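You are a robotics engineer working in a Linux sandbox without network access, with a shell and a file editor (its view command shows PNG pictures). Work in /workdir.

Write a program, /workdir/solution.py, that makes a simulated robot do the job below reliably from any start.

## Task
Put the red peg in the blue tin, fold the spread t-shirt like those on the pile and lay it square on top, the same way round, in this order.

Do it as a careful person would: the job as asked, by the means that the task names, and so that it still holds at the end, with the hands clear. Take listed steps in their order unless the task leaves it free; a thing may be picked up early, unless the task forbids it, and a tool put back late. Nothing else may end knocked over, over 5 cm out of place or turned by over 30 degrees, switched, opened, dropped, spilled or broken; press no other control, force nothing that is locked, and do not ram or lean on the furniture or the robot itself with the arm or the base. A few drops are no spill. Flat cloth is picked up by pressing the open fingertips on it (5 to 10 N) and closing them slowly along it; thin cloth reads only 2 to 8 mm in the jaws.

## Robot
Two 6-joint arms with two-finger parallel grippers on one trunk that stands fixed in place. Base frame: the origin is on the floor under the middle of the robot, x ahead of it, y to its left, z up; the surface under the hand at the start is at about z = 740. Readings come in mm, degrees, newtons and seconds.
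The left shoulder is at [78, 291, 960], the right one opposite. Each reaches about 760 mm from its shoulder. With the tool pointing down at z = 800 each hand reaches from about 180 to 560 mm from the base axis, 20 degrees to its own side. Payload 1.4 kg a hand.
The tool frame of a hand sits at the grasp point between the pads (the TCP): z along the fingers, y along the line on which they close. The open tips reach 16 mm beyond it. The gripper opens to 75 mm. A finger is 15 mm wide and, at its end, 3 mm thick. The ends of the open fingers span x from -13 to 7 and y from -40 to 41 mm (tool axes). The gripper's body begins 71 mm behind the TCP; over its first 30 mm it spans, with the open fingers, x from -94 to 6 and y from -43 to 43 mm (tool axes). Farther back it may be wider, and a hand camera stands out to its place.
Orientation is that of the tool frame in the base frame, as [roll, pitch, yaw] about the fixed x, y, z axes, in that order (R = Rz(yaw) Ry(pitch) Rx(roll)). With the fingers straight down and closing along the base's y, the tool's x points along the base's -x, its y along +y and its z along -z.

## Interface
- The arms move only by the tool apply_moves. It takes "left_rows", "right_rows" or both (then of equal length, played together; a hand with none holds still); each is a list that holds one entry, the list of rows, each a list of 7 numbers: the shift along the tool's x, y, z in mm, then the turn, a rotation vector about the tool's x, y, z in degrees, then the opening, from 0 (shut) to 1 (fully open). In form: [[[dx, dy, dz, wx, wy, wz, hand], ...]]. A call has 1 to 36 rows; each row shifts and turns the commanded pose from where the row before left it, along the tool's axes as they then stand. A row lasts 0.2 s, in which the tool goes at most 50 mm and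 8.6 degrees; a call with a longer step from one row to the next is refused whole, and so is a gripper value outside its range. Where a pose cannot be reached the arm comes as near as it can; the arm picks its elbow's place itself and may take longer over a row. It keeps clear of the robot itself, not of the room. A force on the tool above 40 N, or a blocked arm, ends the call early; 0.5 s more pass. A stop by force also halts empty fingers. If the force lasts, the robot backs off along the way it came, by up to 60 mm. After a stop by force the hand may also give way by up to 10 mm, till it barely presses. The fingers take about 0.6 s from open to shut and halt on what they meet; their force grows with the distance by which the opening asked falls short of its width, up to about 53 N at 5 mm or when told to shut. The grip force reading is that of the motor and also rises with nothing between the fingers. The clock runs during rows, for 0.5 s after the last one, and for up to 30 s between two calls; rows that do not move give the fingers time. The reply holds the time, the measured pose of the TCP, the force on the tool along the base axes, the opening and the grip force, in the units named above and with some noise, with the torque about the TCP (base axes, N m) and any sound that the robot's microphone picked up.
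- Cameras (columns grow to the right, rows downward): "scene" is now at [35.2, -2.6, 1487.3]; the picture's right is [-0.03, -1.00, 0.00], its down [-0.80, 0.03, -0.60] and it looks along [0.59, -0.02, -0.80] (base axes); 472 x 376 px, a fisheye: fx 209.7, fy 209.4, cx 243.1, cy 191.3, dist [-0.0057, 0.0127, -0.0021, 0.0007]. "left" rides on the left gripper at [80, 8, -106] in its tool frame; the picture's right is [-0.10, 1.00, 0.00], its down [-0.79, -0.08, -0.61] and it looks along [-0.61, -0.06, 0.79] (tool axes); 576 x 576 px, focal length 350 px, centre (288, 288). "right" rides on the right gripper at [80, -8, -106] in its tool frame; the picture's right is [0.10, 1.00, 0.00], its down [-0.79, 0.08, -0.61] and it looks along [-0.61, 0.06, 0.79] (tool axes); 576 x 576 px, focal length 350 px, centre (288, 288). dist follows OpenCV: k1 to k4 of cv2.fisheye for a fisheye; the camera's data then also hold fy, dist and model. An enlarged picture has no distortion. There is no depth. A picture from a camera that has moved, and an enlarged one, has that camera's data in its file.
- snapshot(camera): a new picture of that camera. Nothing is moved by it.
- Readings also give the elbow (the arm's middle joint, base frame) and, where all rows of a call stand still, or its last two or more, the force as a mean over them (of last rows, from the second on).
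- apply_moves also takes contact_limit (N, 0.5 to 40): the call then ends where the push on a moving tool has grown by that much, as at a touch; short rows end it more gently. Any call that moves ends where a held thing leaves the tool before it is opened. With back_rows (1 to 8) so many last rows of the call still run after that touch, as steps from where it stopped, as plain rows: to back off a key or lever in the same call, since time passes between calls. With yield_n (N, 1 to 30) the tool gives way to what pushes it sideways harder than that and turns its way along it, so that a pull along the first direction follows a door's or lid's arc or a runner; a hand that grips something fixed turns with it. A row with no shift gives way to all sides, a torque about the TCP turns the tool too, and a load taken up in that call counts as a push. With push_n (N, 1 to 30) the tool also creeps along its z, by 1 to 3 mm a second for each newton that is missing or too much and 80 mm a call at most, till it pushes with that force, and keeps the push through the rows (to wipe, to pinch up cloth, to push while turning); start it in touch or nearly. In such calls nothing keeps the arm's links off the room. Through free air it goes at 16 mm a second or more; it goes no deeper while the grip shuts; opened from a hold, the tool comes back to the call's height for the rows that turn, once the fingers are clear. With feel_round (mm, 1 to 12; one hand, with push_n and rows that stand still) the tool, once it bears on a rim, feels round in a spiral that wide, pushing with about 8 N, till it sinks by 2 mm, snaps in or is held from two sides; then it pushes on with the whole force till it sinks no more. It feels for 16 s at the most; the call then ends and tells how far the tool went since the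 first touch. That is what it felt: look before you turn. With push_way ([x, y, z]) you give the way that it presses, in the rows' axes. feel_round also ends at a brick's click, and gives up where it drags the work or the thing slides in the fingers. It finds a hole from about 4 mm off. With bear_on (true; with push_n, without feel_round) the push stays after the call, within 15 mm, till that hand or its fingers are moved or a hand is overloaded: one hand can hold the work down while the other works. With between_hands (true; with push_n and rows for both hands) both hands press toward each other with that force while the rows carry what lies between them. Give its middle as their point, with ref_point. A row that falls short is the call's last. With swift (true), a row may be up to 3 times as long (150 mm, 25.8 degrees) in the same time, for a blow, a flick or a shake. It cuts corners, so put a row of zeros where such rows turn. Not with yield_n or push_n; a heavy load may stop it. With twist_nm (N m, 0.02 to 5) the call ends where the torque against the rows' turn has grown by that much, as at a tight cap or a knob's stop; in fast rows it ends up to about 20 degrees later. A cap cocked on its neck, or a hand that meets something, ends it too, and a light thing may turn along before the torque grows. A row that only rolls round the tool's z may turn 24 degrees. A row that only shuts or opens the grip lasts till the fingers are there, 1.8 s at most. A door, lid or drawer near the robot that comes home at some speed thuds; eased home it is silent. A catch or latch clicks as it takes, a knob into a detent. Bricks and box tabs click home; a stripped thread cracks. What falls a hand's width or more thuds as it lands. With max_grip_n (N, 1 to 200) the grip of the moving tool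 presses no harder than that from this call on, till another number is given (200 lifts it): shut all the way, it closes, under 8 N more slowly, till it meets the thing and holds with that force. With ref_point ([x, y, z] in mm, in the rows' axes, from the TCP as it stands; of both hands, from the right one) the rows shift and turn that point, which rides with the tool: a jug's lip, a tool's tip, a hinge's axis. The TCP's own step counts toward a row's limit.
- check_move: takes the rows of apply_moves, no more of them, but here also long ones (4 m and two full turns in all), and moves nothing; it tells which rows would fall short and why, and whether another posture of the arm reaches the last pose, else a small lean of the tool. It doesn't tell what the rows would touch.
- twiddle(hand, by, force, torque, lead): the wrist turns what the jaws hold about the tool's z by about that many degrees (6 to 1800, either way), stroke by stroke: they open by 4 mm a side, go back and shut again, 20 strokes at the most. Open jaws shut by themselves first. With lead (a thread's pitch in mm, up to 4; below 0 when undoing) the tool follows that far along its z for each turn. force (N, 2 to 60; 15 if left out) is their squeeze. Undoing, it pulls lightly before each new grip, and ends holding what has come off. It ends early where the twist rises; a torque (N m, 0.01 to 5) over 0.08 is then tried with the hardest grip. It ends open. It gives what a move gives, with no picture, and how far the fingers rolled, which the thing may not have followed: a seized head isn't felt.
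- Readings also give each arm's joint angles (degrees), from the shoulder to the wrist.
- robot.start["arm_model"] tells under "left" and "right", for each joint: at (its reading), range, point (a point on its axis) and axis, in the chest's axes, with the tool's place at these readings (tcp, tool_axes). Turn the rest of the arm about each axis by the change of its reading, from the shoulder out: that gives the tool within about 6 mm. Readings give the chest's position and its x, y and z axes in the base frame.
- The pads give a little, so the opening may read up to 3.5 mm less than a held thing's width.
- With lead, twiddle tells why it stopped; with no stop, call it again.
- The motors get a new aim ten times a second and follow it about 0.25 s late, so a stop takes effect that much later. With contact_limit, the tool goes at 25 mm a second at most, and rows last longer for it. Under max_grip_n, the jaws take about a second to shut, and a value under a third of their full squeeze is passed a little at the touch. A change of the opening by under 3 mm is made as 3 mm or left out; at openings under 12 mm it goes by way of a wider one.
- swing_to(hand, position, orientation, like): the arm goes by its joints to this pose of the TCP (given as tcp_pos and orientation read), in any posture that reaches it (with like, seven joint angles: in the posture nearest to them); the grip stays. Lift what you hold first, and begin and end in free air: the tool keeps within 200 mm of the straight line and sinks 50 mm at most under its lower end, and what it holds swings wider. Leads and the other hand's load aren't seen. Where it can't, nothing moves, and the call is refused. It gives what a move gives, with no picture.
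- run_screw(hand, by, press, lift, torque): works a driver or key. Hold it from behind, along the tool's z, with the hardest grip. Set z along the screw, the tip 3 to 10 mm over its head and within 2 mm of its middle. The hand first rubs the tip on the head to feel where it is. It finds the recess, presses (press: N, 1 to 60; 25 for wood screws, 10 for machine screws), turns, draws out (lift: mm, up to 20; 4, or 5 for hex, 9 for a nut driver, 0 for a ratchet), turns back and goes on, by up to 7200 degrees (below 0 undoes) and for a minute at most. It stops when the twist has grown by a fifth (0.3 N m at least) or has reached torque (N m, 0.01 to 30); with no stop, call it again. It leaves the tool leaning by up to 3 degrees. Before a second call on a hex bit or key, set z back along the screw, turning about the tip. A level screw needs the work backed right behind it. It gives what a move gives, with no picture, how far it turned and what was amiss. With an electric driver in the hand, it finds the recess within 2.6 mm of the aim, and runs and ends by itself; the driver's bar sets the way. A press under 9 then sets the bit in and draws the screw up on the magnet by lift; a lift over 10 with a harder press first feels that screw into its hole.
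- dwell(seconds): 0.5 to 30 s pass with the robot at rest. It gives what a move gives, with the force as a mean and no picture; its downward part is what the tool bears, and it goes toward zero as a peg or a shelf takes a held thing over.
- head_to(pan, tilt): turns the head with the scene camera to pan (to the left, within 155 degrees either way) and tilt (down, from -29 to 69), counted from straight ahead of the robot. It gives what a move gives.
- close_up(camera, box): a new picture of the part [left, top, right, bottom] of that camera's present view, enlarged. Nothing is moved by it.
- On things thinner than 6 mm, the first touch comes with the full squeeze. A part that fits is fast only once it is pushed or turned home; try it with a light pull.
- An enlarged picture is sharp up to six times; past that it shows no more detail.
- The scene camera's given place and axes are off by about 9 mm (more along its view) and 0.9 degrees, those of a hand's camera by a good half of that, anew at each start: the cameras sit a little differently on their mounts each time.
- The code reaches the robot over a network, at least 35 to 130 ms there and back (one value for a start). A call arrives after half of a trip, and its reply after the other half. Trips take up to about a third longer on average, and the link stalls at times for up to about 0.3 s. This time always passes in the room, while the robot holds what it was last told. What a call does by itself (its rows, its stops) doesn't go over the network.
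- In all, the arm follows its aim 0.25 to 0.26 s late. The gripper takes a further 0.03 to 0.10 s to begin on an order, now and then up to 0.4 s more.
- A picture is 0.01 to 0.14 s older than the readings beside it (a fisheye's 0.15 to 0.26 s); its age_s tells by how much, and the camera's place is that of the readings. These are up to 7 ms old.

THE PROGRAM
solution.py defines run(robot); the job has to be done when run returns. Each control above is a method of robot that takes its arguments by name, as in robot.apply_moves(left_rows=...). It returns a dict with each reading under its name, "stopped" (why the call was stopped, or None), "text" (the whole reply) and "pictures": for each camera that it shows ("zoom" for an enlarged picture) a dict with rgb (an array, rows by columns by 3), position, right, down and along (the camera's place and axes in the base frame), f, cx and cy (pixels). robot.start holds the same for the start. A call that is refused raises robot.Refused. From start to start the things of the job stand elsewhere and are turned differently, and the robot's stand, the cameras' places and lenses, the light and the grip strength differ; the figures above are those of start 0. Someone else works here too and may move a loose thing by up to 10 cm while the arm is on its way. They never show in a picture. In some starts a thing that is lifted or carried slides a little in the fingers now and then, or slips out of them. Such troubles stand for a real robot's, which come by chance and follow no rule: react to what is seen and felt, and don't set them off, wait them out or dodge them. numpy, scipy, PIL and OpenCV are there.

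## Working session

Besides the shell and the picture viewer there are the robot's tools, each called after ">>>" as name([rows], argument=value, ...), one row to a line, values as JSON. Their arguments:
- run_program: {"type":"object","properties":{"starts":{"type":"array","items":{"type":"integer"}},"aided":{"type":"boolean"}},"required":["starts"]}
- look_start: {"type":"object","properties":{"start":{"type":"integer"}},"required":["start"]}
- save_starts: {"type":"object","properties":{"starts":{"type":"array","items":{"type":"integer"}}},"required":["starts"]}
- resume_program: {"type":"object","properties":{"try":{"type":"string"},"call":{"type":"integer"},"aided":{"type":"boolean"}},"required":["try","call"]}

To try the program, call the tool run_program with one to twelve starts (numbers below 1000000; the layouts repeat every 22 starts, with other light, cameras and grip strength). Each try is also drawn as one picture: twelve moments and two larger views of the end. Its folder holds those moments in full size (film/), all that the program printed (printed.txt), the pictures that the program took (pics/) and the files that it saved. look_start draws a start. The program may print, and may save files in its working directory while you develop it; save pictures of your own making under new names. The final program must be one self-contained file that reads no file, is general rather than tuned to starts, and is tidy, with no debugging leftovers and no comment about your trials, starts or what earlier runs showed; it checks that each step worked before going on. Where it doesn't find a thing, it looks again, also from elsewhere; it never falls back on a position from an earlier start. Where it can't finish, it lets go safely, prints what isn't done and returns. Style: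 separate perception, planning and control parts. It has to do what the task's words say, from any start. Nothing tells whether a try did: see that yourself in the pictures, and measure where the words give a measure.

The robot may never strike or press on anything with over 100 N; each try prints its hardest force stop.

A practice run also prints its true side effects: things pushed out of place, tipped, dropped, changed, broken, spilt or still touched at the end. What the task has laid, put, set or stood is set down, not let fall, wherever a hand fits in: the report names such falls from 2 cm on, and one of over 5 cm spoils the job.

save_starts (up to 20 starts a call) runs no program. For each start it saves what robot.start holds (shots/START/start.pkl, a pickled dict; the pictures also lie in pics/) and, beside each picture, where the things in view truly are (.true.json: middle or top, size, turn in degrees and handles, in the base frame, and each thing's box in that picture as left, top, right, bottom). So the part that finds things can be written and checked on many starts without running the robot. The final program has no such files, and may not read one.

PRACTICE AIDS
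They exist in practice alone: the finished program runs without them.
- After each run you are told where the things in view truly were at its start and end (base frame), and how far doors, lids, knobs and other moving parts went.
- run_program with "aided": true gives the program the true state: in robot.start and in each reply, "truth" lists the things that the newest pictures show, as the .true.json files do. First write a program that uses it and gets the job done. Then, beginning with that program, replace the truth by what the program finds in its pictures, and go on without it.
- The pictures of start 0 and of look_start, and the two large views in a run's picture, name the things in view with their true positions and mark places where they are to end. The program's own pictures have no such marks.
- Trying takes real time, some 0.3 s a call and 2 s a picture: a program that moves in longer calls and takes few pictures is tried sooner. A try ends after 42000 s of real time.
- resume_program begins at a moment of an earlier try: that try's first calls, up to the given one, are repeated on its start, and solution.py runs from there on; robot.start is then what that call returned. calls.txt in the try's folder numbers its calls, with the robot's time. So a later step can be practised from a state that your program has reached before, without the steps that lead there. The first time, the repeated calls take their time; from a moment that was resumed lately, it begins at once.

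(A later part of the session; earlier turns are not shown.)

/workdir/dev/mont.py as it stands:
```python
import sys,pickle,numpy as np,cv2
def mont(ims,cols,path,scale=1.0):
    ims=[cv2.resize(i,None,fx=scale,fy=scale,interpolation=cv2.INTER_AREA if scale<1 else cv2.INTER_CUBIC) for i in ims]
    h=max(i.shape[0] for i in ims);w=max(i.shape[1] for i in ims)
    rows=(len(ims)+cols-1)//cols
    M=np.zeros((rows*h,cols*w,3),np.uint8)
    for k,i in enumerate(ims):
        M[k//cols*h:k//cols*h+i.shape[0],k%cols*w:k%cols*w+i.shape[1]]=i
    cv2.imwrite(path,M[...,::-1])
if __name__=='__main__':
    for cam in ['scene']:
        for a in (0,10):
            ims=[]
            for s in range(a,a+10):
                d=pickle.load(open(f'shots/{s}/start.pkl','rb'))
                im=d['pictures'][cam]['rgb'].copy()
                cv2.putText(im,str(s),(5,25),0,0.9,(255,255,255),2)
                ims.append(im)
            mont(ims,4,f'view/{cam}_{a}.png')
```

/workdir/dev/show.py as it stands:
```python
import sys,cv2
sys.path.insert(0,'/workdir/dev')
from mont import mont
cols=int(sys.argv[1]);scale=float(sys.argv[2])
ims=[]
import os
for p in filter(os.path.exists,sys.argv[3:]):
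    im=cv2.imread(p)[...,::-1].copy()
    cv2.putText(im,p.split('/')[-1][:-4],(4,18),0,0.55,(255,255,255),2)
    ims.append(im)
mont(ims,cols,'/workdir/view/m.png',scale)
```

```bash
cd /workdir; cat dev/src/50_job.py; cat dev/build.py; cat dev/wrapper_solution.py
```

```text
# ======================================================================
# The job
# ======================================================================

WORK_AREA = np.array([[x, y, TABLE_Z] for x in (180, 850) for y in (-800, 450)], float)
LEFT_AREA = np.array([[x, y, TABLE_Z] for x in (180, 850) for y in (-400, 500)], float)
HEAD_AIMS = ((-15, 58), (-25, 55), (-5, 55))        # pan and tilt
LOOKOUTS = np.array([[x, y, TABLE_Z] for x in (400, 600) for y in (350, 150)], float)
PEG_GAPS = (9.0, 24.0)                  # between which the jaws read with the peg in them
LAID_HEIGHT = 29.0                      # of the freshly folded shirt's print over the pile
EXTRA_LENGTH = 5.0                      # by which the pile is longer than its rounded ends show
ROUNDING = 5.5                          # by which its side lies beyond the edge that shows
# How far a well laid right fold shows beyond that edge, seen aslant, at each hand's end of the held shirt.
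OVERHANG = {"left": 21.0, "right": 21.0}


def around(points, margin):
    """The corners of a level box that holds the points with a margin."""
    low, high = points.min(0) - margin, points.max(0) + margin
    return np.array([[x, y, points[0, 2]] for x in (low[0], high[0]) for y in (low[1], high[1])])


class Job:
    """The steps of the job, and what they have found out about the things."""

    def __init__(self, robot):
        self.rig = Rig(robot)
        self.arms, self.hands, self.eyes = self.rig.arms, Hands(self.rig), Eyes(self.rig)
        self.head_aims = list(HEAD_AIMS)        # those not yet tried
        self.table = self.tin = self.pile = None
        self.shirt = self.motif = self.spread = self.doubled = None
        self.laid = None            # the frame in which the print has been laid on the pile
        self.work_place = None      # the frame to which the pile is slid for the fold
        self.home = None            # the frame in which it belongs, once it has been slid

    def persist(self, step, attempts=3):
        """Carry out a step; where it fails, take the hands away and begin it anew."""
        for remaining in reversed(range(attempts)):
            try:
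                return step()
            except MISHAPS as trouble:
                note("TROUBLE", step.__name__, repr(trouble))
                self.hands.withdraw()
                if not remaining:
                    raise

    # ---- getting to know the scene ----

    def get_ready(self):
        """Find the table and the shirts, and calibrate the arms and cameras on the spread one."""
        rig, eyes = self.rig, self.eyes
        eyes.aim_head(*self.head_aims.pop(0))
        for hand in HANDS:
            rig.anchor(hand, park_pose(self.arms[hand]))
        wide = eyes.scene(WORK_AREA)
        table = find_table(wide)
        spread, piled = find_shirts(wide, table)
        scene = eyes.scene(wide.on_level(spread, CLOTH_Z))
        border = smoothed(border_round(scene, wide.on_level(centroid_of(spread), CLOTH_Z)))
        self.trace_shirt(scene, border)
        shots = {hand: self.survey(hand) for hand in HANDS}
        eyes.scene_error, eyes.mounts, misfit = calibrate(self.arms, shots, eyes.shifts, scene, border)
        note("calibrated", misfit, eyes.scene_error, eyes.shifts, [a.offset for a in self.arms.values()])
        for hand in HANDS:
            rig.aim[hand] = rig.true_joints(hand)
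        if misfit > 2:
            raise Trouble("the cameras do not agree on where the shirt lies")
        self.trace_shirt(eyes.corrected(scene), border)
        self.table = find_table(eyes.corrected(wide))
        self.pile = self.measure_pile(wide.on_level(piled, TABLE_Z + 30))
        note("shirt", self.spread, self.shirt.length, self.shirt.half_width, self.shirt.half_span, self.shirt.print_at, "pile", self.pile)

    def survey(self, hand):
        """A hand's pictures of the shirt's edge from varied poses."""
        shots = [self.eyes.shot(hand)]
        for pose in survey_poses(self.arms[hand], self.shirt, self.spread, shots[0]):
            self.rig.travel({hand: pose}, FULL_OPENING)
            self.rig.call("dwell", seconds=0.5)
            shots.append(self.eyes.shot(hand))
        self.hands.park(hand)
        self.eyes.shifts[hand] = fingertip_shift(shots, self.rig.gap(hand))
        return shots

    def trace_shirt(self, view, border):
        points = view.on_level(border, CLOTH_Z)
        self.spread = shirt_frame(points)
        print_at = self.spread.local(view.on_level(find_print(view, border), CLOTH_Z))[0]
        self.shirt = Shirt(self.spread.local(points), print_at)
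        self.motif = Motif(view, self.spread.moved(print_at), CLOTH_Z)

    def find_motif(self, guess, z):
        """A view of the print that should lie near the frame guess, and its frame there."""
        for reach, swing in ((60, 36), (132, 60)):
            view = self.eyes.scene(around(guess.point([0], [0], z), reach + 110))
            frame, likeness = self.motif.locate(view, guess, z, reach, swing)
            note("motif", guess.local(frame.origin), frame.heading - guess.heading, likeness)
            if likeness > Motif.LIKE:
                return view, frame
        raise Trouble("a shirt's print is not to be seen")

    def look_down_on(self, scene, motif, z):
        """The true place of a print that the scene view shows, from the right hand's view of it."""
        guess = motif.point(0, 0, z)
        self.rig.travel({"right": lookout(self.arms["right"], motif.point(45, 0, z), 300)})
        self.rig.call("dwell", seconds=0.5)
        view = self.eyes.hand("right")
        self.hands.park("right")
        seen, likeness = self.motif.locate(view, motif, z, 45, 6)
        middle = crossing([(scene, scene.pixels(guess)), (view, view.pixels(seen.point(0, 0, z)))])
        note("print", guess, middle, likeness, seen.heading - motif.heading)
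        if likeness < Motif.LIKE:
            raise Trouble("the hand's camera does not find the print on the pile")
        return middle

    def measure_pile(self, rough):
        """The pile's top shirt; its print gives its height, from two cameras, and its way round."""
        z = rough[0, 2]
        scene = self.eyes.scene(rough, 10)
        motif = self.motif.locate(scene, Frame(centroid_of(rough), 0.0), z, 90, 180)[0]
        top = self.look_down_on(scene, motif, z)[2]
        return measure_slab(scene, self.motif.locate(scene, motif, top, 30, 6)[0], top)

    def track_pile(self, guess):
        """Find the pile near the frame guess."""
        motif = self.find_motif(guess.moved(self.pile.print_at), self.pile.top)[1]
        self.pile = self.pile._replace(frame=motif.moved(-self.pile.print_at))

    def room(self):
        table = Outline(self.table)
        near_edge = self.spread.origin[0] + table.distance(self.spread.origin)
        return Room(table, near_edge, self.tin, Outline(slab_corners(self.pile)))

    # ---- the peg ----

    def peg_in(self, view):
        chest = self.spread.point(self.shirt.print_at + np.array([-85, -85, 60, 60]), [-70, 70, 70, -70])
        prints = view.covered_by(chest) | view.covered_by(slab_corners(self.pile))
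        return find_peg(view, view.covered_by(self.table) & ~prints)

    def tin_in(self, view):
        return find_tin(view, view.covered_by(self.table), self.tin)

    def seek(self, find, name):
        """Look for a thing with the head, then with the left hand from one place after another."""
        self.hands.park("left")
        thing = find(self.eyes.scene(LEFT_AREA))
        for point in LOOKOUTS:
            if thing is None:
                self.rig.travel({"left": lookout(self.arms["left"], point, 330)})
                thing = find(self.eyes.hand("left")) or find(self.eyes.scene(LEFT_AREA))
        if thing is None:
            raise Trouble(f"the {name} is not to be seen")
        return thing

    def approach(self, thing, find, name, pose_at, heights, opening=None):
        """Come down over a thing by the hand's camera; start over where it has moved."""
        for _ in range(4):
            for height in heights:
                self.rig.travel({"left": above(self.arms["left"], pose_at(thing), height)}, opening)
                seen = find(self.eyes.hand("left"))
                note(name, thing, "->", seen)
                if seen is None or norm(seen.centre - thing.centre) > 20:
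                    break
                thing = seen
            else:
                return thing
            self.rig.travel({"left": above(self.arms["left"], pose_at(thing), heights[0])})
            thing = seen or self.seek(find, name)
        raise Trouble(f"the {name} does not stay in its place")

    def holds_peg(self):
        return self.rig.opening["left"] == 0 and PEG_GAPS[0] < self.rig.gap("left") < PEG_GAPS[1]

    def peg_is_in(self, peg):
        return peg is not None and norm(peg.centre - self.tin.centre) < 0.6 * self.tin.radius

    def take_peg(self, peg):
        """Pick the peg up; returns it as it lay."""
        def grasp(found):
            return plan_peg(self.arms["left"], found, self.tin)[0]

        peg = self.approach(peg, self.peg_in, "peg", grasp, (90, 35), 50)
        if self.hands.lower("left", grasp(peg), 28) > 9:
            raise Trouble("the fingers came down on the peg")
        note("at peg", self.rig.held_up("left"))
        self.rig.shift({"left": 0 * UP}, 1, 0, max_grip_n=20)
        self.rig.shift({"left": 15 * UP}, 1)
        if not self.holds_peg():
            self.rig.shift({"left": -15 * UP}, 2)
            self.release_peg()
            raise Trouble("the fingers missed the peg")
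        return peg

    def release_peg(self):
        self.rig.shift({"left": 0 * UP}, 1, min(self.rig.gap("left") + 14, FULL_OPENING), max_grip_n=200)
        self.rig.shift({"left": 50 * UP}, 2)
        self.rig.travel({"left": above(self.arms["left"], self.rig.aimed("left"), 40)})

    def put_peg(self, peg):
        """Set the peg down in the tin, or else back where it lay."""
        def over(tin):
            return plan_peg(self.arms["left"], peg, tin)[1]

        try:
            self.rig.shift({"left": 60 * UP}, 2)
            self.tin = self.approach(self.tin, self.tin_in, "tin", over, (75, 55))
            if not self.holds_peg():
                raise Trouble("the peg slipped out of the fingers")
            if self.hands.lower("left", over(self.tin), 50) > 16:
                raise Trouble("the peg met the tin's rim")
            note("at tin", self.rig.held_up("left"))
        except MISHAPS:
            self.hands.withdraw()
            if self.holds_peg():
                self.hands.lower("left", raised(plan_peg(self.arms["left"], peg, self.tin)[0], 3), 75)
                self.release_peg()
            raise
        self.release_peg()

    def peg_to_tin(self):
        self.tin = self.seek(self.tin_in, "tin")
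        peg = self.seek(self.peg_in, "peg")
        if not self.peg_is_in(peg):
            self.put_peg(self.take_peg(peg))
            view = self.eyes.hand("left")
            self.tin, peg = self.tin_in(view) or self.tin, self.peg_in(view)
            note("in tin", self.tin, peg)
            if not self.peg_is_in(peg):
                raise Trouble("the peg is not in the tin")
        self.hands.park("left")

    # ---- the shirt ----

    def check_unmoved(self, motif, z):
        """Make sure, with the hands over the cloth, that its print still lies in the frame motif."""
        if norm(self.find_motif(motif, z)[1].origin - motif.origin) > 8:
            raise Trouble("the shirt has moved")

    def fold_half(self):
        """Fold the hem under the chest."""
        shirt, length = self.shirt, self.pile.length + EXTRA_LENGTH
        motif = self.find_motif(self.spread.moved(shirt.print_at), CLOTH_Z)[1]
        self.spread = motif.moved(-shirt.print_at)
        view = self.eyes.scene(self.spread.point(*shirt.outline.points.T))
        ruffled = misshape(view, self.spread, shirt.outline)
        note("misshape", ruffled)
        if ruffled > 25:
            raise Trouble("the shirt does not lie spread out")
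        self.track_pile(self.pile.frame)
        half_fold = HalfFold(self.arms, shirt, length, self.tin)
        side_fold = SideFold(self.arms, shirt, length, self.pile.width, self.tin)
        self.doubled, self.work_place = plan_places(
            half_fold, side_fold, shirt, self.spread, self.pile, self.room())
        fold = half_fold.plan(self.spread, self.doubled)
        self.hands.hover(fold.paths, fold.opening)
        self.check_unmoved(motif, CLOTH_Z)
        with self.hands.holding(fold, ONE_LAYER):
            self.hands.carry(fold)
        self.hands.let_go(HANDS, -10 * toward(self.doubled.heading))
        peek(self, self.doubled.moved(110), True, 170, 1.8, "piece")

    def find_doubled(self):
        """Measure the doubled shirt; returns its length and how far up it the print lies."""
        chest, z = self.shirt.length - self.shirt.print_at, CLOTH_Z + 3
        view, motif = self.find_motif(self.doubled.moved(self.pile.length - chest), z)
        print_at = lower_edge(view, motif, z, np.r_[65:100:5])
        note("doubled", motif.moved(-print_at), print_at + chest, [lower_edge(view, motif, z, [v]) for v in (-90, 90)])
        if abs(print_at + chest - self.pile.length - EXTRA_LENGTH) > 25:
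            raise Trouble("the shirt is not doubled to the length of the pile")
        self.doubled = motif.moved(-print_at)
        return print_at + chest, print_at

    def shove_pile(self, goal, way, tolerance):
        """Slide the pile into the frame goal, which lies to the left (way 1) or right (-1)."""
        self.track_pile(self.pile.frame)
        middle = self.pile.length / 2
        shove, goal = Shove(self.arms["right"], self.pile, self.room().near_edge), goal.moved(middle)
        for _ in range(8):
            start = self.pile.frame.moved(middle)
            if shove.error(start, goal) < tolerance:
                return
            stroke = shove.first_stroke(start, goal, way, tolerance)
            path, end = shove.path(start, *stroke)
            self.pile = self.pile._replace(frame=between(start, end, 0.5, 0).moved(-middle))
            self.hands.stroke("right", path)
            self.track_pile(end.moved(-middle))
            note("stroke", int(np.sign(stroke[2])), arc_between(start, end), "did", arc_between(start, self.pile.frame.moved(middle)), "at", stroke[0], shove.contact[np.sign(stroke[2])], "left", shove.error(self.pile.frame.moved(middle), goal))
            shove.learn(stroke[2], end, self.pile.frame.moved(middle))
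        if shove.error(self.pile.frame.moved(middle), goal) > tolerance + 12:
            raise Trouble("the pile does not slide to its place")

    def fetch_pile(self):
        """Bring the pile within reach of both hands, if the doubled shirt is ready for it."""
        self.find_doubled()
        self.home = self.home or self.pile.frame
        note("truth", truth(self))
        self.shove_pile(self.work_place, 1, 22)
        peek(self, self.pile.frame.moved(self.pile.length / 2), True, 160, 0.9, "pile", self.pile.top, self.pile)

    def pile_edges(self):
        return right_edges(self.eyes.scene(around(slab_corners(self.pile), 45)), self.pile)

    def fold_errors(self, bare):
        """How much too far out the laid shirt's right fold lies at each hand's end: at least and at most."""
        edges = self.pile_edges()
        note("edge", [np.percentile(e, [10, 50, 90]) - bare if len(e) else None for e in edges])
        peek(self, self.pile.frame.moved(self.pile.length / 2), True, 160, 0.9, "held%.0f" % self.rig.reading["clock"], self.pile.top + 15, self.pile)
        inspect(self)
        return {hand: np.percentile(edge, [20, 90]) - bare - OVERHANG[hand]
                for hand, edge in zip(HANDS, edges) if len(edge) > 10}

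    def fold_sides(self):
        """Fold both sides under while laying the shirt on the pile."""
        self.track_pile(self.pile.frame)
        edges = np.concatenate(self.pile_edges())
        inspect(self)
        if len(edges) < 20:
            raise Trouble("the pile's right edge is not to be seen")
        bare, (length, print_at) = np.median(edges), self.find_doubled()
        note("bare", bare)
        side_fold = SideFold(self.arms, self.shirt, length, 2 * (bare + ROUNDING), self.tin)
        target = self.pile.frame.moved((self.pile.length - length) / 2)
        wider = dict.fromkeys(HANDS, 0.0)
        fold = side_fold.plan(self.doubled, target, self.pile.top, wider)
        self.hands.hover(fold.paths, fold.opening)
        self.check_unmoved(self.doubled.moved(print_at), CLOTH_Z + 3)
        with self.hands.holding(fold, ALL_LAYERS):
            self.hands.carry(fold)
            for tolerance in (8, 10, 13):
                errors = self.fold_errors(bare)
                if self.hands.lacking(ALL_LAYERS):      # lifted again, the hem may slide out
                    tolerance = 16
                if all(abs(error).max() < tolerance for error in errors.values()):
                    break
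                for hand, (least, most) in errors.items():
                    wider[hand] -= np.clip(0.15 * least + 0.45 * most, -8, 8)
                note("wider", wider)
                self.hands.go_back(fold, fold.stops[0])
                fold = side_fold.plan(self.doubled, target, self.pile.top, wider)
                self.hands.carry(fold, fold.stops[0] - 1)
        self.laid = target.moved(print_at)
        self.hands.let_go(["left"])
        with suppress(Trouble):
            self.rig.follow({"right": side_fold.leaning_over(self.rig.aimed("right"), target)})
        self.hands.let_go(["right"])
        note("released", self.fold_errors(bare))

    def smooth_laid(self):
        self.hands.pat("right", plan_pats(self.arms["right"], self.pile))
        note("patted", self.fold_errors(88))

    def check_laid(self):
        """Check the shirt on the pile; from now on the pile is followed by the look of its new top."""
        top = self.pile.top + LAID_HEIGHT
        view = self.eyes.scene(around(self.laid.point([0], [0], top), 170))
        found, likeness = self.motif.locate(view, self.laid, top)
        note("packet print off", self.laid.local(found.origin), found.heading - self.laid.heading, likeness)
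        peek(self, self.pile.frame.moved(self.pile.length / 2), True, 160, 0.9, "packet", top - 12, self.pile)
        self.motif = Motif(view, self.laid, top)
        self.pile = self.pile._replace(top=top, print_at=self.pile.frame.local(self.laid.origin)[0])
        if (likeness < Motif.LIKE or norm(found.origin - self.laid.origin) > 25
                or abs(found.heading - self.laid.heading) > 15):
            raise Trouble("the shirt does not lie square on the pile")

    def return_pile(self):
        self.shove_pile(self.home, -1, 12)
        self.home = None
        peek(self, self.pile.frame.moved(self.pile.length / 2), True, 160, 0.9, "final", self.pile.top - 12, self.pile)


def run(robot):
    job = Job(robot)
    undone = ["putting the peg in the tin", "folding the shirt and laying it on the pile"]
    try:
        job.persist(job.get_ready, len(HEAD_AIMS))
        job.persist(job.peg_to_tin, 5)
        undone.pop(0)
        for step in (job.fold_half, job.fetch_pile, job.fold_sides, job.smooth_laid):
            job.persist(step)
        job.check_laid()
    except MISHAPS as trouble:
        print(f"Not done: {'; '.join(undone)} ({trouble}).")
    if job.home is not None:
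        try:
            job.persist(job.return_pile)
        except MISHAPS as trouble:
            print(f"Not done: sliding the pile back to its place ({trouble}).")
"""src/*.py -> a self-contained program without the development hooks"""
import glob,re,sys
src=''.join(open(f).read().rstrip('\n')+'\n\n' for f in sorted(glob.glob('/workdir/dev/src/*.py')))
src=re.sub(r'(?m)^ +(note|peek|inspect)\(.*\n','',src)
src=re.sub(r'\n+(# =====+\n# \w)',r'\n\n\n\1',src).rstrip('\n')+'\n'
src=src.replace('except MISHAPS as trouble:\n                self.hands.withdraw()','except MISHAPS:\n                self.hands.withdraw()')
compile(src,'solution','exec');open(sys.argv[1],'w').write(src)
print(len(src.splitlines()),'lines; longest',max(map(len,src.splitlines())))
import sys; sys.path.insert(0,'/workdir/dev')
from harness import *
def run(robot):
    steps(load(),robot,ALL)
```

```bash
cd /workdir; python3 dev/build.py /workdir/dev/built_v2.py; awk 'length>110{print FILENAME": "FNR": "length}' dev/built_v2.py; python3 -m pyflakes dev/built_v2.py 2>&1 | head; cat dev/harness.py; cat dev/rep2.py; cat dev/endview.py
```

```text
1898 lines; longest 113
dev/built_v2.py: 1037: 112
dev/built_v2.py: 1179: 113
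python3.13: No module named pyflakes
"""development wrapper: loads src/*.py, logs to a file, keeps checkpoints"""
import glob,os,pickle,time,sys,types,traceback,numpy as np,cv2
np.set_printoptions(precision=1,suppress=True,linewidth=220,legacy='1.25')
def load():
    m=types.ModuleType('prog');sys.modules['prog']=m
    src=''.join(open(f).read() for f in sorted(glob.glob('/workdir/dev/src/*.py')))
    exec(compile(src,'prog','exec'),m.__dict__);m.T0=time.time();m.JOB=None;m.REC=[];m.NP=0
    import linecache;linecache.cache['prog']=(len(src),None,src.splitlines(True),'prog')
    def fmt(a):
        if isinstance(a,dict): return '{'+' '.join(f'{k[0]}:{fmt(v)}' for k,v in a.items())+'}'
        if isinstance(a,(tuple,list)): return '('+' '.join(fmt(v) for v in a)+')'
        if isinstance(a,(float,np.floating)): return '%.2f'%a if abs(a)<3 else '%.1f'%a
        return str(a)
    def note(*a):
        with open('log.txt','a') as f: f.write('t=%s w=%.0f '%(m.JOB.rig.reading['clock'] if m.JOB else '',time.time()-m.T0)+' '.join(fmt(v) for v in a)+'\n')
    def peek(job,frame,flat=False,size=270,ratio=.6,name=None,z=748.,slab=None):
        if getattr(m,'DRY',0): return
        u,v=np.meshgrid([-size,size],[-size*ratio,size*ratio]);P=frame.point(u.ravel(),v.ravel(),z)
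        if not flat: P=np.r_[P,frame.point(np.array([-size,size]),np.zeros(2),1050)]
        view=job.eyes.scene(P,0);m.NP+=1;rgb=m.LAST
        if flat:
            U,V=np.meshgrid(np.arange(size,-size,-1.),np.arange(size*ratio,-size*ratio,-1.),indexing='ij')
            uv=np.float32(view.pixels(frame.point(U,V,z))-.5);rgb=cv2.remap(rgb,uv[...,0],uv[...,1],cv2.INTER_LINEAR)
            for k in range(-5,6):
                a=int(size+k*50);b=int(size*ratio+k*50);cv2.line(rgb,(0,a),(8,a),(255,255,255));cv2.line(rgb,(b,0),(b,8),(255,255,255))
            if slab is not None:
                c=frame.local(m.slab_corners(slab));cv2.polylines(rgb,[np.int32(np.c_[size*ratio-c[:,1],size-c[:,0]])],True,(0,255,255))
        cv2.imwrite((name or 'peek%02d'%m.NP)+'.png',rgb[...,::-1])
    def truth(job):
        if getattr(m,'DRY',0) or 'truth' not in job.rig.reading: return ''
        return sorted([(*t['centre'],t['yaw']+90) for t in job.rig.call('snapshot',camera='scene').get('truth',[]) if 'folded' in t['name'] and 'centre' in t],key=lambda t:-t[2])
    m.truth=truth
    def true_packet(job):
        T=job.rig.call('snapshot',camera='scene')['truth'];p=max([t for t in T if 'folded' in t['name'] and 'centre' in t],key=lambda t:t['centre'][2],default=None)
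        if p and p['centre'][2]>765: m.TP=m.Frame(np.array(p['centre'][:2]),p['yaw']+90)
        G=getattr(m,'TP',None) or job.pile.frame.moved(job.pile.length/2)
        for t in T:
            if t['name']=='yellow t-shirt':
                c=G.local(np.array(t['corners']));c=c[np.argsort(np.arctan2(c[:,1],c[:,0]))]
                note('TRUE' if hasattr(m,'TP') else 'TRUE?','neck',G.local(np.array(t['neck'])).round().astype(int).tolist(),'NR FR FL NL',c.round().astype(int).tolist(),'own',G.local(np.array(t['own_corners'])).round().astype(int).tolist(),int(t['top_z']),t['lies_open'])
    m.true_packet=true_packet
    def inspect(job,name='above'):
        if getattr(m,'DRY',0): return
        rig,pile=job.rig,job.pile;F=pile.frame.moved(pile.length/2);z=pile.top+18
        if 'truth' in rig.reading: true_packet(job)
        if not getattr(m,'MOSAIC',0): return
        U,V=np.meshgrid(np.arange(160,-160,-1.),np.arange(144,-144,-1.),indexing='ij');P=F.point(U,V,z);acc=np.zeros(U.shape+(3,));W=np.zeros(U.shape)+1e-30
        for u,v in ((-70,0),(30,-60),(130,0),(30,60)):
            try: rig.travel({'right':m.lookout(job.arms['right'],F.point(u,v,z),250)},75)
            except m.Trouble: continue
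            view=job.eyes.hand('right');uv=np.float32(view.pixels(P)-.5);rgb=cv2.remap(m.LAST,uv[...,0],uv[...,1],cv2.INTER_LINEAR)*1.
            ok=(uv.min(-1)>0)&(uv.max(-1)<575)&((uv[...,1]<255)|(abs(uv[...,0]-300)<45)&(uv[...,1]<330));w=ok*np.exp(-((U-u)**2+(V-v)**2)/1500)
            rgb*=200/max(np.percentile(rgb[ok&(abs(U)<100)&(abs(V)<80)][:,0],60),20);acc+=rgb*w[...,None];W+=w
        job.hands.park('right');rgb=np.uint8(np.clip(acc/W[...,None],0,255));c=F.local(m.slab_corners(pile._replace(frame=F.moved(-114.5),length=229,width=189)))
        for a in c: cv2.drawMarker(rgb,(int(144-a[1]),int(160-a[0])),(0,255,255),cv2.MARKER_CROSS,30)
        cv2.imwrite(name+'.png',rgb[...,::-1])
    m.inspect=inspect
    play=m.Rig.play
    def played(self,aims,*a,**k):
        try: play(self,aims,*a,**k)
        except m.Trouble:
            note('STOP',{h:(self.pose(h).tip,self.reading[h+'_contact_force']) for h in aims});raise
        if not getattr(m,'DRY',0):
            with open('track.txt','a') as f:
                for h in aims: print(int(h=='left'),self.reading['clock'],*np.round(np.r_[self.arms[h].solve(self.command[h])[0],self.joints(h),self.sense[h],self.arms[h].loads(self.joints(h)),self.gap(h)],2),file=f)
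    m.Rig.play=played
    call=m.Rig.call
    def logged(self,name,**k):
        t,c=time.time(),self.reading['clock'];r=call(self,name,**k)
        if not getattr(m,'DRY',0):
            extra=[l for l in r['text'].splitlines() if not l.startswith(('left_','right_','clock','chest','head '))]
            with open('calls.log','a') as f: f.write('%s t=%.1f dt=%.1f real=%.0f rows=%s %s\n'%(name,self.reading['clock'],self.reading['clock']-c,time.time()-t,[len(v[0]) for a,v in k.items() if a.endswith('_rows')],' | '.join(extra)[:400]))
        return r
    m.Rig.call=logged
    init=m.View.__init__
    def keep(self,pic): m.LAST=pic['rgb'];init(self,pic)
    m.View.__init__=keep
    m.note=note;m.peek=peek;m.record=lambda *a:(m.REC.append(a),pickle.dump(m.REC,open('rec.pkl','wb')))
    return m
def key(r): return (r['clock'],tuple(r['left_tcp_pos']),tuple(r['right_tcp_pos']))
def save(m,job,name):
    job.rig.call('dwell',seconds=.5)
    r=job.rig.robot;job.rig.robot=None;rd=job.rig.reading;job.rig.reading={k:v for k,v in rd.items() if k!='pictures'}
    pickle.dump(job,open(f'ck_{name}_{rd["clock"]}.pkl','wb'));job.rig.robot=r;m.note('checkpoint',name)
def begin(m,robot):
    if robot.start['clock']<.5: m.JOB=m.Job(robot);return m.JOB,None
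    best=None
    for f in glob.glob('/workdir/runs/*/ck_*.pkl'):
        if abs(float(f.split('_')[-1][:-4])-robot.start['clock'])>1.5: continue
        j=pickle.load(open(f,"rb"));d=sum(np.abs(np.subtract(j.rig.reading[h+'_joint angles'],robot.start[h+'_joint angles'])).sum() for h in m.HANDS)+abs(j.rig.reading['clock']-robot.start['clock'])
        if best is None or d<best[0]: best=(d,j,f)
    d,j,f=best;j.rig.robot=robot;j.rig.reading=robot.start;m.JOB=j;m.note('resumed',f,d)
    return j,f.split('_')[-2]
def steps(m,robot,names):
    job,done=begin(m,robot)
    try:
        for n in names[[x.replace('_','') for x in names].index(done)+1 if done else 0:]:
            if n=='check_laid':
                try: job.check_laid()
                except m.Trouble as t: m.note('TROUBLE',t)
            else: job.persist(getattr(job,n),3)
            save(m,job,n.replace('_',''))
    except Exception as e:
        m.note(traceback.format_exc());print('FAILED',repr(e)[:300])
ALL=['get_ready','peg_to_tin','fold_half','fetch_pile','fold_sides','smooth_laid','check_laid','return_pile']
def start_number():
    import re;return int(re.search(r'start(\d+)',os.getcwd()).group(1))
def pic(f):
    import json;d=json.load(open(f+'.json'));d['rgb']=cv2.imread(f+'.png')[...,::-1].copy();return d
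class DryRobot:
    """kinematic stand-in: the joints are where they are aimed; every picture is the given one"""
    def __init__(s,m,job,picture): s.m,s.job,s.pic,s.n,s.rows=m,job,picture,0,0
    def __getattr__(s,name):
        def call(**k):
            s.n+=1;s.rows+=max([len(v[0]) for a,v in k.items() if a.endswith('_rows') and isinstance(v,list)]+[0])
            return dict(text='',stopped=None,pictures={c:s.pic for c in ('zoom','scene','left','right')})
        return call
def dry_job(m,ck,picture):
    m.Slab.__new__.__defaults__=(0,)
    j=pickle.load(open(glob.glob(ck)[0],'rb'));j.rig.robot=DryRobot(m,j,pic(picture));m.JOB=j;m.DRY=1
    m.Rig.true_joints=lambda s,h:s.aim[h];m.Rig.joints=lambda s,h:s.aim[h]-s.arms[h].error(s.aim[h])
    m.note=lambda *a:print('   ',*a);os.chdir('/tmp');return j
import sys,glob,re,subprocess
ds=sorted(glob.glob('/workdir/runs/%s_*'%sys.argv[1]))
for d in ds:
    if 'pinched' not in open(d+'/log.txt').read(): continue
    L=[l.split(' ',2)[-1].strip() for l in open(d+'/log.txt')];g=lambda k:[l for l in L if l.startswith(k)]
    gaps=[re.findall(r'\] ([\d.]+)\)',l) for l in g('pinched')+g('carried')[-1:]]
    print(d.split('start')[1],'len',*[l.split(') ')[1].split()[0] for l in g('doubled')][-1:],'gaps',' '.join('/'.join('%.1f'%float(x) for x in a) for a in gaps),'strokes',len(g('stroke')),*g('bare'),*[l[13:] for l in g('packet print')],*[t[:90] for t in g('TROUBLE')],*g('Traceback'))
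    E=[' '.join(re.findall(r'None|-?\d+(?=\.)',l)) for l in g('edge')];T=g('TRUE')[1:]
    for k,e in enumerate(E):
        if k<len(T):
            n=[int(x) for x in re.findall(r'-?\d+',T[k])]
            print('   neck %d %d NR %d %d FR %d %d FL %d %d NL %d %d top %d |'%(*n[:10],n[18]),e)
        else: print('   ',e)
subprocess.run(['python3','/workdir/dev/show.py','6','0.8']+[f for d in ds for f in glob.glob(d+'/'+(sys.argv[2] if len(sys.argv)>2 else 'packet')+'.png')])
"""top-down views of the last scene picture of unaided runs, with the true top pile shirt (cyan), from a pasted end truth"""
import sys,glob,re,json,numpy as np,cv2
sys.path.insert(0,'/workdir/dev')
from harness import *
from mont import mont
m=load();ims=[]
for line in open(sys.argv[2]):
    s,px,py,yaw,mx,my,nx,ny=map(float,line.split());d='/workdir/runs/%s_start%d/'%(sys.argv[1],s)
    G=m.Frame(np.array([px,py]),yaw+90);print(int(s),'middle',G.local(np.array([mx,my])).round(),'neck',G.local(np.array([nx,ny])).round())
    zs=sorted(glob.glob(d+'pics/*_zoom.png'));p=pic(zs[-1][:-4]);v=m.View(p)
    U,V=np.meshgrid(np.arange(170,-170,-1.),np.arange(150,-150,-1.),indexing='ij')
    uv=np.float32(v.pixels(G.point(U,V,800))-.5);rgb=cv2.remap(p['rgb'],uv[...,0],uv[...,1],cv2.INTER_LINEAR)
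    cv2.rectangle(rgb,(150-94,170-114),(150+94,170+114),(0,255,255));cv2.putText(rgb,str(int(s)),(4,18),0,.6,(255,255,255),2);ims.append(rgb)
mont(ims,4,'/workdir/view/m.png',1.0)
```

```bash
cd /workdir; cp dev/wrapper_solution.py solution.py; cat solution.py
```

```text
import sys; sys.path.insert(0,'/workdir/dev')
from harness import *
def run(robot):
    steps(load(),robot,ALL)
```

>>> run_program(starts=[510,514,515,516,517,519,520,521,522,523,524,525], aided=true)

```text
start 510: the program ran to its end; ended at 440 s after 265 calls; force stops 0; side effects: none; picture: runs/039_start510/film.png
truly, at the start (base frame, mm): red peg middle [450.0, 71.0, 748.0], turned -23.0 degrees; blue tin inside top [514.0, 177.0, 744.0], turned -10.0 degrees; yellow t-shirt middle [551.0, -189.0, 742.0], its own corners (two of the hem, then the upper outer ends) [[303.0, -48.0, 742.0], [338.0, -379.0, 742.0], [692.0, -428.0, 743.0], [639.0, 74.0, 743.0]], the middle of its top edge [753.0, -168.0, 742.0], 100% lying open; blue tin middle [514.0, 177.0, 763.0], turned -100.0 degrees; folded yellow t-shirt middle [475.0, -556.0, 771.0], turned -94.0 degrees
truly, at the end (base frame, mm): red peg middle [512.0, 178.0, 752.0], turned -18.0 degrees; blue tin inside top [514.0, 177.0, 744.0], turned -10.0 degrees; yellow t-shirt middle [458.0, -561.0, 792.0], its own corners (two of the hem, then the upper outer ends) [[570.0, -540.0, 783.0], [534.0, -567.0, 783.0], [465.0, -512.0, 783.0], [487.0, -608.0, 791.0]], the middle of its top edge [573.0, -574.0, 783.0], 29% lying open; blue tin middle [514.0, 177.0, 763.0], turned -100.0 degrees; folded yellow t-shirt middle [476.0, -556.0, 771.0], turned -95.0 degrees; folded yellow t-shirt middle [485.0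, -566.0, 750.0], turned -97.0 degrees; medium clay pot middle [410.0, 710.0, 1141.0], turned 0.0 degrees

start 514: the program ran to its end; ended at 432 s after 271 calls; force stops 0; side effects: none; picture: runs/039_start514/film.png
truly, at the start (base frame, mm): red peg middle [457.0, 43.0, 748.0], turned -9.0 degrees; blue tin inside top [542.0, 226.0, 744.0], turned -21.0 degrees; yellow t-shirt middle [551.0, -189.0, 742.0], its own corners (two of the hem, then the upper outer ends) [[303.0, -48.0, 742.0], [338.0, -379.0, 742.0], [692.0, -428.0, 743.0], [639.0, 74.0, 743.0]], the middle of its top edge [753.0, -168.0, 742.0], 100% lying open; blue tin middle [542.0, 226.0, 763.0], turned -111.0 degrees
truly, at the end (base frame, mm): red peg middle [539.0, 223.0, 752.0], turned -9.0 degrees; blue tin inside top [542.0, 226.0, 744.0], turned -21.0 degrees; yellow t-shirt middle [458.0, -544.0, 792.0], its own corners (two of the hem, then the upper outer ends) [[568.0, -552.0, 783.0], [528.0, -549.0, 783.0], [485.0, -483.0, 783.0], [469.0, -597.0, 791.0]], the middle of its top edge [567.0, -592.0, 783.0], 29% lying open; blue tin middle [542.0, 226.0, 763.0], turned -111.0 degrees; folded yellow t-shirt middle [473.0, -541.0, 771.0], turned -113.0 degrees; folded yellow t-shirt middle [479.0, -544.0, 750.0], turned -115.0 degrees; medium clay pot middle [410.0, 710.0, 1141.0], turned 0.0 degrees

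start 515: the program ran to its end; ended at 395 s after 243 calls; force stops 0; side effects: none; picture: runs/039_start515/film.png
truly, at the start (base frame, mm): red peg middle [550.0, 253.0, 748.0], turned 13.0 degrees; blue tin inside top [340.0, 268.0, 744.0], turned -1.0 degrees; yellow t-shirt middle [501.0, -39.0, 742.0], its own corners (two of the hem, then the upper outer ends) [[253.0, 102.0, 742.0], [288.0, -229.0, 742.0], [642.0, -278.0, 743.0], [589.0, 224.0, 743.0]], the middle of its top edge [703.0, -18.0, 742.0], 100% lying open; blue tin middle [340.0, 268.0, 763.0], turned -91.0 degrees; medium clay pot middle [360.0, 860.0, 1141.0], turned 0.0 degrees; folded yellow t-shirt middle [407.0, -396.0, 771.0], turned -77.0 degrees; folded yellow t-shirt middle [420.0, -395.0, 750.0], turned -80.0 degrees
truly, at the end (base frame, mm): red peg middle [340.0, 267.0, 752.0], turned -7.0 degrees; blue tin inside top [340.0, 268.0, 744.0], turned -1.0 degrees; yellow t-shirt middle [402.0, -402.0, 792.0], its own corners (two of the hem, then the upper outer ends) [[499.0, -348.0, 783.0], [488.0, -387.0, 783.0], [391.0, -351.0, 783.0], [445.0, -435.0, 792.0]], the middle of its top edge [513.0, -378.0, 785.0], 28% lying open; blue tin middle [340.0, 268.0, 763.0], turned -91.0 degrees; folded yellow t-shirt middle [415.0, -392.0, 771.0], turned -77.0 degrees; folded yellow t-shirt middle [428.0, -389.0, 750.0], turned -79.0 degrees

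start 516: the program ran to its end; ended at 431 s after 266 calls; force stops 0; side effects: none; picture: runs/039_start516/film.png
truly, at the start (base frame, mm): red peg middle [503.0, 110.0, 748.0], turned -48.0 degrees; yellow t-shirt middle [551.0, -139.0, 742.0], its own corners (two of the hem, then the upper outer ends) [[303.0, 2.0, 742.0], [338.0, -329.0, 742.0], [692.0, -378.0, 743.0], [639.0, 124.0, 743.0]], the middle of its top edge [753.0, -118.0, 742.0], 100% lying open; blue tin middle [481.0, 226.0, 763.0], turned -96.0 degrees; folded yellow t-shirt middle [472.0, -480.0, 771.0], turned -75.0 degrees; folded yellow t-shirt middle [486.0, -479.0, 750.0], turned -77.0 degrees
truly, at the end (base frame, mm): red peg middle [480.0, 225.0, 752.0], turned -7.0 degrees; blue tin inside top [481.0, 226.0, 744.0], turned -6.0 degrees; yellow t-shirt middle [459.0, -484.0, 792.0], its own corners (two of the hem, then the upper outer ends) [[546.0, -418.0, 783.0], [521.0, -457.0, 783.0], [445.0, -431.0, 783.0], [498.0, -506.0, 792.0]], the middle of its top edge [573.0, -450.0, 784.0], 30% lying open; blue tin middle [481.0, 226.0, 763.0], turned -96.0 degrees; folded yellow t-shirt middle [473.0, -476.0, 771.0], turned -73.0 degrees; folded yellow t-shirt middle [486.0, -474.0, 750.0], turned -74.0 degrees

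start 517: the program ran to its end; ended at 465 s after 296 calls; force stops 0; side effects: none; picture: runs/039_start517/film.png
truly, at the start (base frame, mm): red peg middle [443.0, -4.0, 748.0], turned 4.0 degrees; blue tin inside top [513.0, 126.0, 744.0], turned -59.0 degrees; yellow t-shirt middle [551.0, -239.0, 742.0], its own corners (two of the hem, then the upper outer ends) [[303.0, -98.0, 742.0], [338.0, -429.0, 742.0], [692.0, -478.0, 743.0], [639.0, 24.0, 743.0]], the middle of its top edge [753.0, -218.0, 742.0], 100% lying open; blue tin middle [513.0, 126.0, 763.0], turned -149.0 degrees; folded yellow t-shirt middle [469.0, -583.0, 771.0], turned -112.0 degrees; folded yellow t-shirt middle [474.0, -590.0, 750.0], turned -115.0 degrees
truly, at the end (base frame, mm): red peg middle [513.0, 121.0, 752.0], turned -16.0 degrees; blue tin inside top [513.0, 126.0, 744.0], turned -59.0 degrees; yellow t-shirt middle [449.0, -575.0, 791.0], its own corners (two of the hem, then the upper outer ends) [[555.0, -592.0, 783.0], [504.0, -607.0, 783.0], [471.0, -537.0, 783.0], [471.0, -618.0, 791.0]], the middle of its top edge [557.0, -628.0, 783.0], 30% lying open; medium clay pot middle [410.0, 660.0, 1141.0], turned 0.0 degrees; blue tin middle [513.0, 126.0, 763.0], turned -149.0 degrees; folded yellow t-shirt middle [467.0, -584.0, 771.0], turned -113.0 degrees; folded yellow t-shirt middle [474.0, -584.0, 750.0], turned -113.0 degrees

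start 519: the program ran to its end; ended at 415 s after 260 calls; force stops 0; side effects: none; picture: runs/039_start519/film.png
truly, at the start (base frame, mm): red peg middle [329.0, 74.0, 748.0], turned 1.0 degrees; yellow t-shirt middle [501.0, -139.0, 742.0], its own corners (two of the hem, then the upper outer ends) [[253.0, 2.0, 742.0], [288.0, -329.0, 742.0], [642.0, -378.0, 743.0], [589.0, 124.0, 743.0]], the middle of its top edge [703.0, -118.0, 742.0], 100% lying open; blue tin middle [595.0, 268.0, 763.0], turned -109.0 degrees; folded yellow t-shirt middle [438.0, -518.0, 771.0], turned -104.0 degrees
truly, at the end (base frame, mm): red peg middle [598.0, 265.0, 752.0], turned -2.0 degrees; blue tin inside top [595.0, 268.0, 744.0], turned -19.0 degrees; yellow t-shirt middle [416.0, -513.0, 792.0], its own corners (two of the hem, then the upper outer ends) [[501.0, -485.0, 787.0], [487.0, -520.0, 783.0], [435.0, -457.0, 783.0], [438.0, -552.0, 791.0]], the middle of its top edge [525.0, -560.0, 786.0], 29% lying open; folded yellow t-shirt middle [436.0, -518.0, 771.0], turned -107.0 degrees; folded yellow t-shirt middle [444.0, -524.0, 750.0], turned -109.0 degrees; blue tin middle [595.0, 268.0, 763.0], turned -109.0 degrees

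start 520: the program ran to its end; ended at 372 s after 238 calls; force stops 0; side effects: none; picture: runs/039_start520/film.png
truly, at the start (base frame, mm): red peg middle [369.0, 2.0, 748.0], turned 13.0 degrees; yellow t-shirt middle [551.0, -189.0, 742.0], its own corners (two of the hem, then the upper outer ends) [[303.0, -48.0, 742.0], [338.0, -379.0, 742.0], [692.0, -428.0, 743.0], [639.0, 74.0, 743.0]], the middle of its top edge [753.0, -168.0, 742.0], 100% lying open; blue tin middle [546.0, 196.0, 763.0], turned -80.0 degrees
truly, at the end (base frame, mm): red peg middle [547.0, 192.0, 752.0], turned -11.0 degrees; blue tin inside top [546.0, 196.0, 744.0], turned 10.0 degrees; yellow t-shirt middle [436.0, -546.0, 792.0], its own corners (two of the hem, then the upper outer ends) [[527.0, -493.0, 783.0], [507.0, -545.0, 783.0], [443.0, -502.0, 783.0], [477.0, -576.0, 791.0]], the middle of its top edge [554.0, -537.0, 783.0], 29% lying open; folded yellow t-shirt middle [449.0, -540.0, 771.0], turned -83.0 degrees; folded yellow t-shirt middle [462.0, -537.0, 750.0], turned -84.0 degrees; blue tin middle [546.0, 196.0, 763.0], turned -80.0 degrees; medium clay pot middle [410.0, 710.0, 1141.0], turned 0.0 degrees

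start 521: the program ran to its end; ended at 417 s after 263 calls; force stops 0; side effects: none; picture: runs/039_start521/film.png
truly, at the start (base frame, mm): red peg middle [462.0, 66.0, 748.0], turned -31.0 degrees; blue tin inside top [515.0, 171.0, 744.0], turned -1.0 degrees; yellow t-shirt middle [551.0, -189.0, 742.0], its own corners (two of the hem, then the upper outer ends) [[303.0, -48.0, 742.0], [338.0, -379.0, 742.0], [692.0, -428.0, 743.0], [639.0, 74.0, 743.0]], the middle of its top edge [753.0, -168.0, 742.0], 100% lying open; blue tin middle [515.0, 171.0, 763.0], turned -91.0 degrees
truly, at the end (base frame, mm): red peg middle [515.0, 172.0, 752.0], turned -15.0 degrees; blue tin inside top [515.0, 171.0, 744.0], turned -1.0 degrees; yellow t-shirt middle [480.0, -583.0, 793.0], its own corners (two of the hem, then the upper outer ends) [[584.0, -552.0, 783.0], [563.0, -591.0, 783.0], [485.0, -537.0, 783.0], [491.0, -617.0, 791.0]], the middle of its top edge [597.0, -588.0, 785.0], 29% lying open; blue tin middle [515.0, 171.0, 763.0], turned -91.0 degrees; folded yellow t-shirt middle [493.0, -582.0, 771.0], turned -93.0 degrees; folded yellow t-shirt middle [502.0, -588.0, 750.0], turned -94.0 degrees; medium clay pot middle [410.0, 710.0, 1141.0], turned 0.0 degrees

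start 522: the program ran to its end; ended at 424 s after 278 calls; force stops 0; side effects: none; picture: runs/039_start522/film.png
truly, at the start (base frame, mm): red peg middle [341.0, 29.0, 748.0], turned -34.0 degrees; blue tin inside top [567.0, 178.0, 744.0], turned 15.0 degrees; yellow t-shirt middle [501.0, -189.0, 742.0], its own corners (two of the hem, then the upper outer ends) [[253.0, -48.0, 742.0], [288.0, -379.0, 742.0], [642.0, -428.0, 743.0], [589.0, 74.0, 743.0]], the middle of its top edge [703.0, -168.0, 742.0], 100% lying open; blue tin middle [567.0, 178.0, 763.0], turned -75.0 degrees; folded yellow t-shirt middle [524.0, -580.0, 771.0], turned -59.0 degrees
truly, at the end (base frame, mm): red peg middle [564.0, 174.0, 752.0], turned -12.0 degrees; blue tin inside top [567.0, 178.0, 744.0], turned 15.0 degrees; yellow t-shirt middle [501.0, -587.0, 792.0], its own corners (two of the hem, then the upper outer ends) [[558.0, -523.0, 783.0], [565.0, -558.0, 785.0], [485.0, -531.0, 783.0], [547.0, -597.0, 794.0]], the middle of its top edge [608.0, -530.0, 783.0], 30% lying open; blue tin middle [567.0, 178.0, 763.0], turned -75.0 degrees; medium clay pot middle [360.0, 710.0, 1141.0], turned 0.0 degrees; folded yellow t-shirt middle [523.0, -574.0, 771.0], turned -58.0 degrees; folded yellow t-shirt middle [529.0, -577.0, 750.0], turned -56.0 degrees

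start 523: the program ran to its end; ended at 372 s after 243 calls; force stops 0; side effects: none; picture: runs/039_start523/film.png
truly, at the start (base frame, mm): red peg middle [473.0, -33.0, 748.0], turned -41.0 degrees; blue tin inside top [501.0, 151.0, 744.0], turned -16.0 degrees; yellow t-shirt middle [551.0, -239.0, 742.0], its own corners (two of the hem, then the upper outer ends) [[303.0, -98.0, 742.0], [338.0, -429.0, 742.0], [692.0, -478.0, 743.0], [639.0, 24.0, 743.0]], the middle of its top edge [753.0, -218.0, 742.0], 100% lying open; blue tin middle [501.0, 151.0, 763.0], turned -106.0 degrees
truly, at the end (base frame, mm): red peg middle [501.0, 153.0, 752.0], turned -21.0 degrees; blue tin inside top [501.0, 151.0, 744.0], turned -16.0 degrees; yellow t-shirt middle [483.0, -616.0, 792.0], its own corners (two of the hem, then the upper outer ends) [[575.0, -564.0, 789.0], [558.0, -609.0, 783.0], [490.0, -566.0, 783.0], [509.0, -647.0, 792.0]], the middle of its top edge [598.0, -594.0, 784.0], 29% lying open; blue tin middle [501.0, 151.0, 763.0], turned -106.0 degrees; medium clay pot middle [410.0, 660.0, 1141.0], turned 0.0 degrees; folded yellow t-shirt middle [489.0, -610.0, 771.0], turned -79.0 degrees; folded yellow t-shirt middle [500.0, -607.0, 750.0], turned -78.0 degrees; large clay pot middle [-22.0, 660.0, 870.0], turned 0.0 degrees

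start 524: the program ran to its end; ended at 443 s after 265 calls; force stops 0; side effects: none; picture: runs/039_start524/film.png
truly, at the start (base frame, mm): red peg middle [373.0, 135.0, 748.0], turned 14.0 degrees; blue tin inside top [386.0, 256.0, 744.0], turned -5.0 degrees; yellow t-shirt middle [551.0, -89.0, 742.0], its own corners (two of the hem, then the upper outer ends) [[303.0, 52.0, 742.0], [338.0, -279.0, 742.0], [692.0, -328.0, 743.0], [639.0, 174.0, 743.0]], the middle of its top edge [753.0, -68.0, 742.0], 100% lying open; blue tin middle [386.0, 256.0, 763.0], turned -95.0 degrees; folded yellow t-shirt middle [515.0, -473.0, 771.0], turned -99.0 degrees
truly, at the end (base frame, mm): red peg middle [382.0, 254.0, 752.0], turned -6.0 degrees; blue tin inside top [386.0, 256.0, 744.0], turned -5.0 degrees; yellow t-shirt middle [503.0, -479.0, 792.0], its own corners (two of the hem, then the upper outer ends) [[613.0, -457.0, 783.0], [564.0, -480.0, 783.0], [511.0, -427.0, 783.0], [539.0, -526.0, 796.0]], the middle of its top edge [622.0, -498.0, 783.0], 29% lying open; blue tin middle [386.0, 256.0, 763.0], turned -95.0 degrees; folded yellow t-shirt middle [520.0, -476.0, 771.0], turned -99.0 degrees; folded yellow t-shirt middle [529.0, -487.0, 750.0], turned -101.0 degrees

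start 525: the program ran to its end; ended at 397 s after 253 calls; force stops 0; side effects: none; picture: runs/039_start525/film.png
truly, at the start (base frame, mm): red peg middle [480.0, -3.0, 748.0], turned -6.0 degrees; blue tin inside top [497.0, 200.0, 744.0], turned 40.0 degrees; yellow t-shirt middle [551.0, -189.0, 742.0], its own corners (two of the hem, then the upper outer ends) [[303.0, -48.0, 742.0], [338.0, -379.0, 742.0], [692.0, -428.0, 743.0], [639.0, 74.0, 743.0]], the middle of its top edge [753.0, -168.0, 742.0], 100% lying open; blue tin middle [497.0, 200.0, 763.0], turned -50.0 degrees; folded yellow t-shirt middle [455.0, -550.0, 771.0], turned -73.0 degrees; folded yellow t-shirt middle [468.0, -549.0, 750.0], turned -76.0 degrees
truly, at the end (base frame, mm): red peg middle [496.0, 199.0, 752.0], turned -10.0 degrees; blue tin inside top [497.0, 200.0, 744.0], turned 40.0 degrees; yellow t-shirt middle [457.0, -548.0, 793.0], its own corners (two of the hem, then the upper outer ends) [[550.0, -476.0, 783.0], [527.0, -526.0, 783.0], [456.0, -498.0, 783.0], [484.0, -580.0, 791.0]], the middle of its top edge [566.0, -510.0, 788.0], 29% lying open; blue tin middle [497.0, 200.0, 763.0], turned -50.0 degrees; folded yellow t-shirt middle [462.0, -544.0, 771.0], turned -72.0 degrees; folded yellow t-shirt middle [476.0, -542.0, 750.0], turned -74.0 degrees; medium clay pot middle [410.0, 710.0, 1141.0], turned 0.0 degrees
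```

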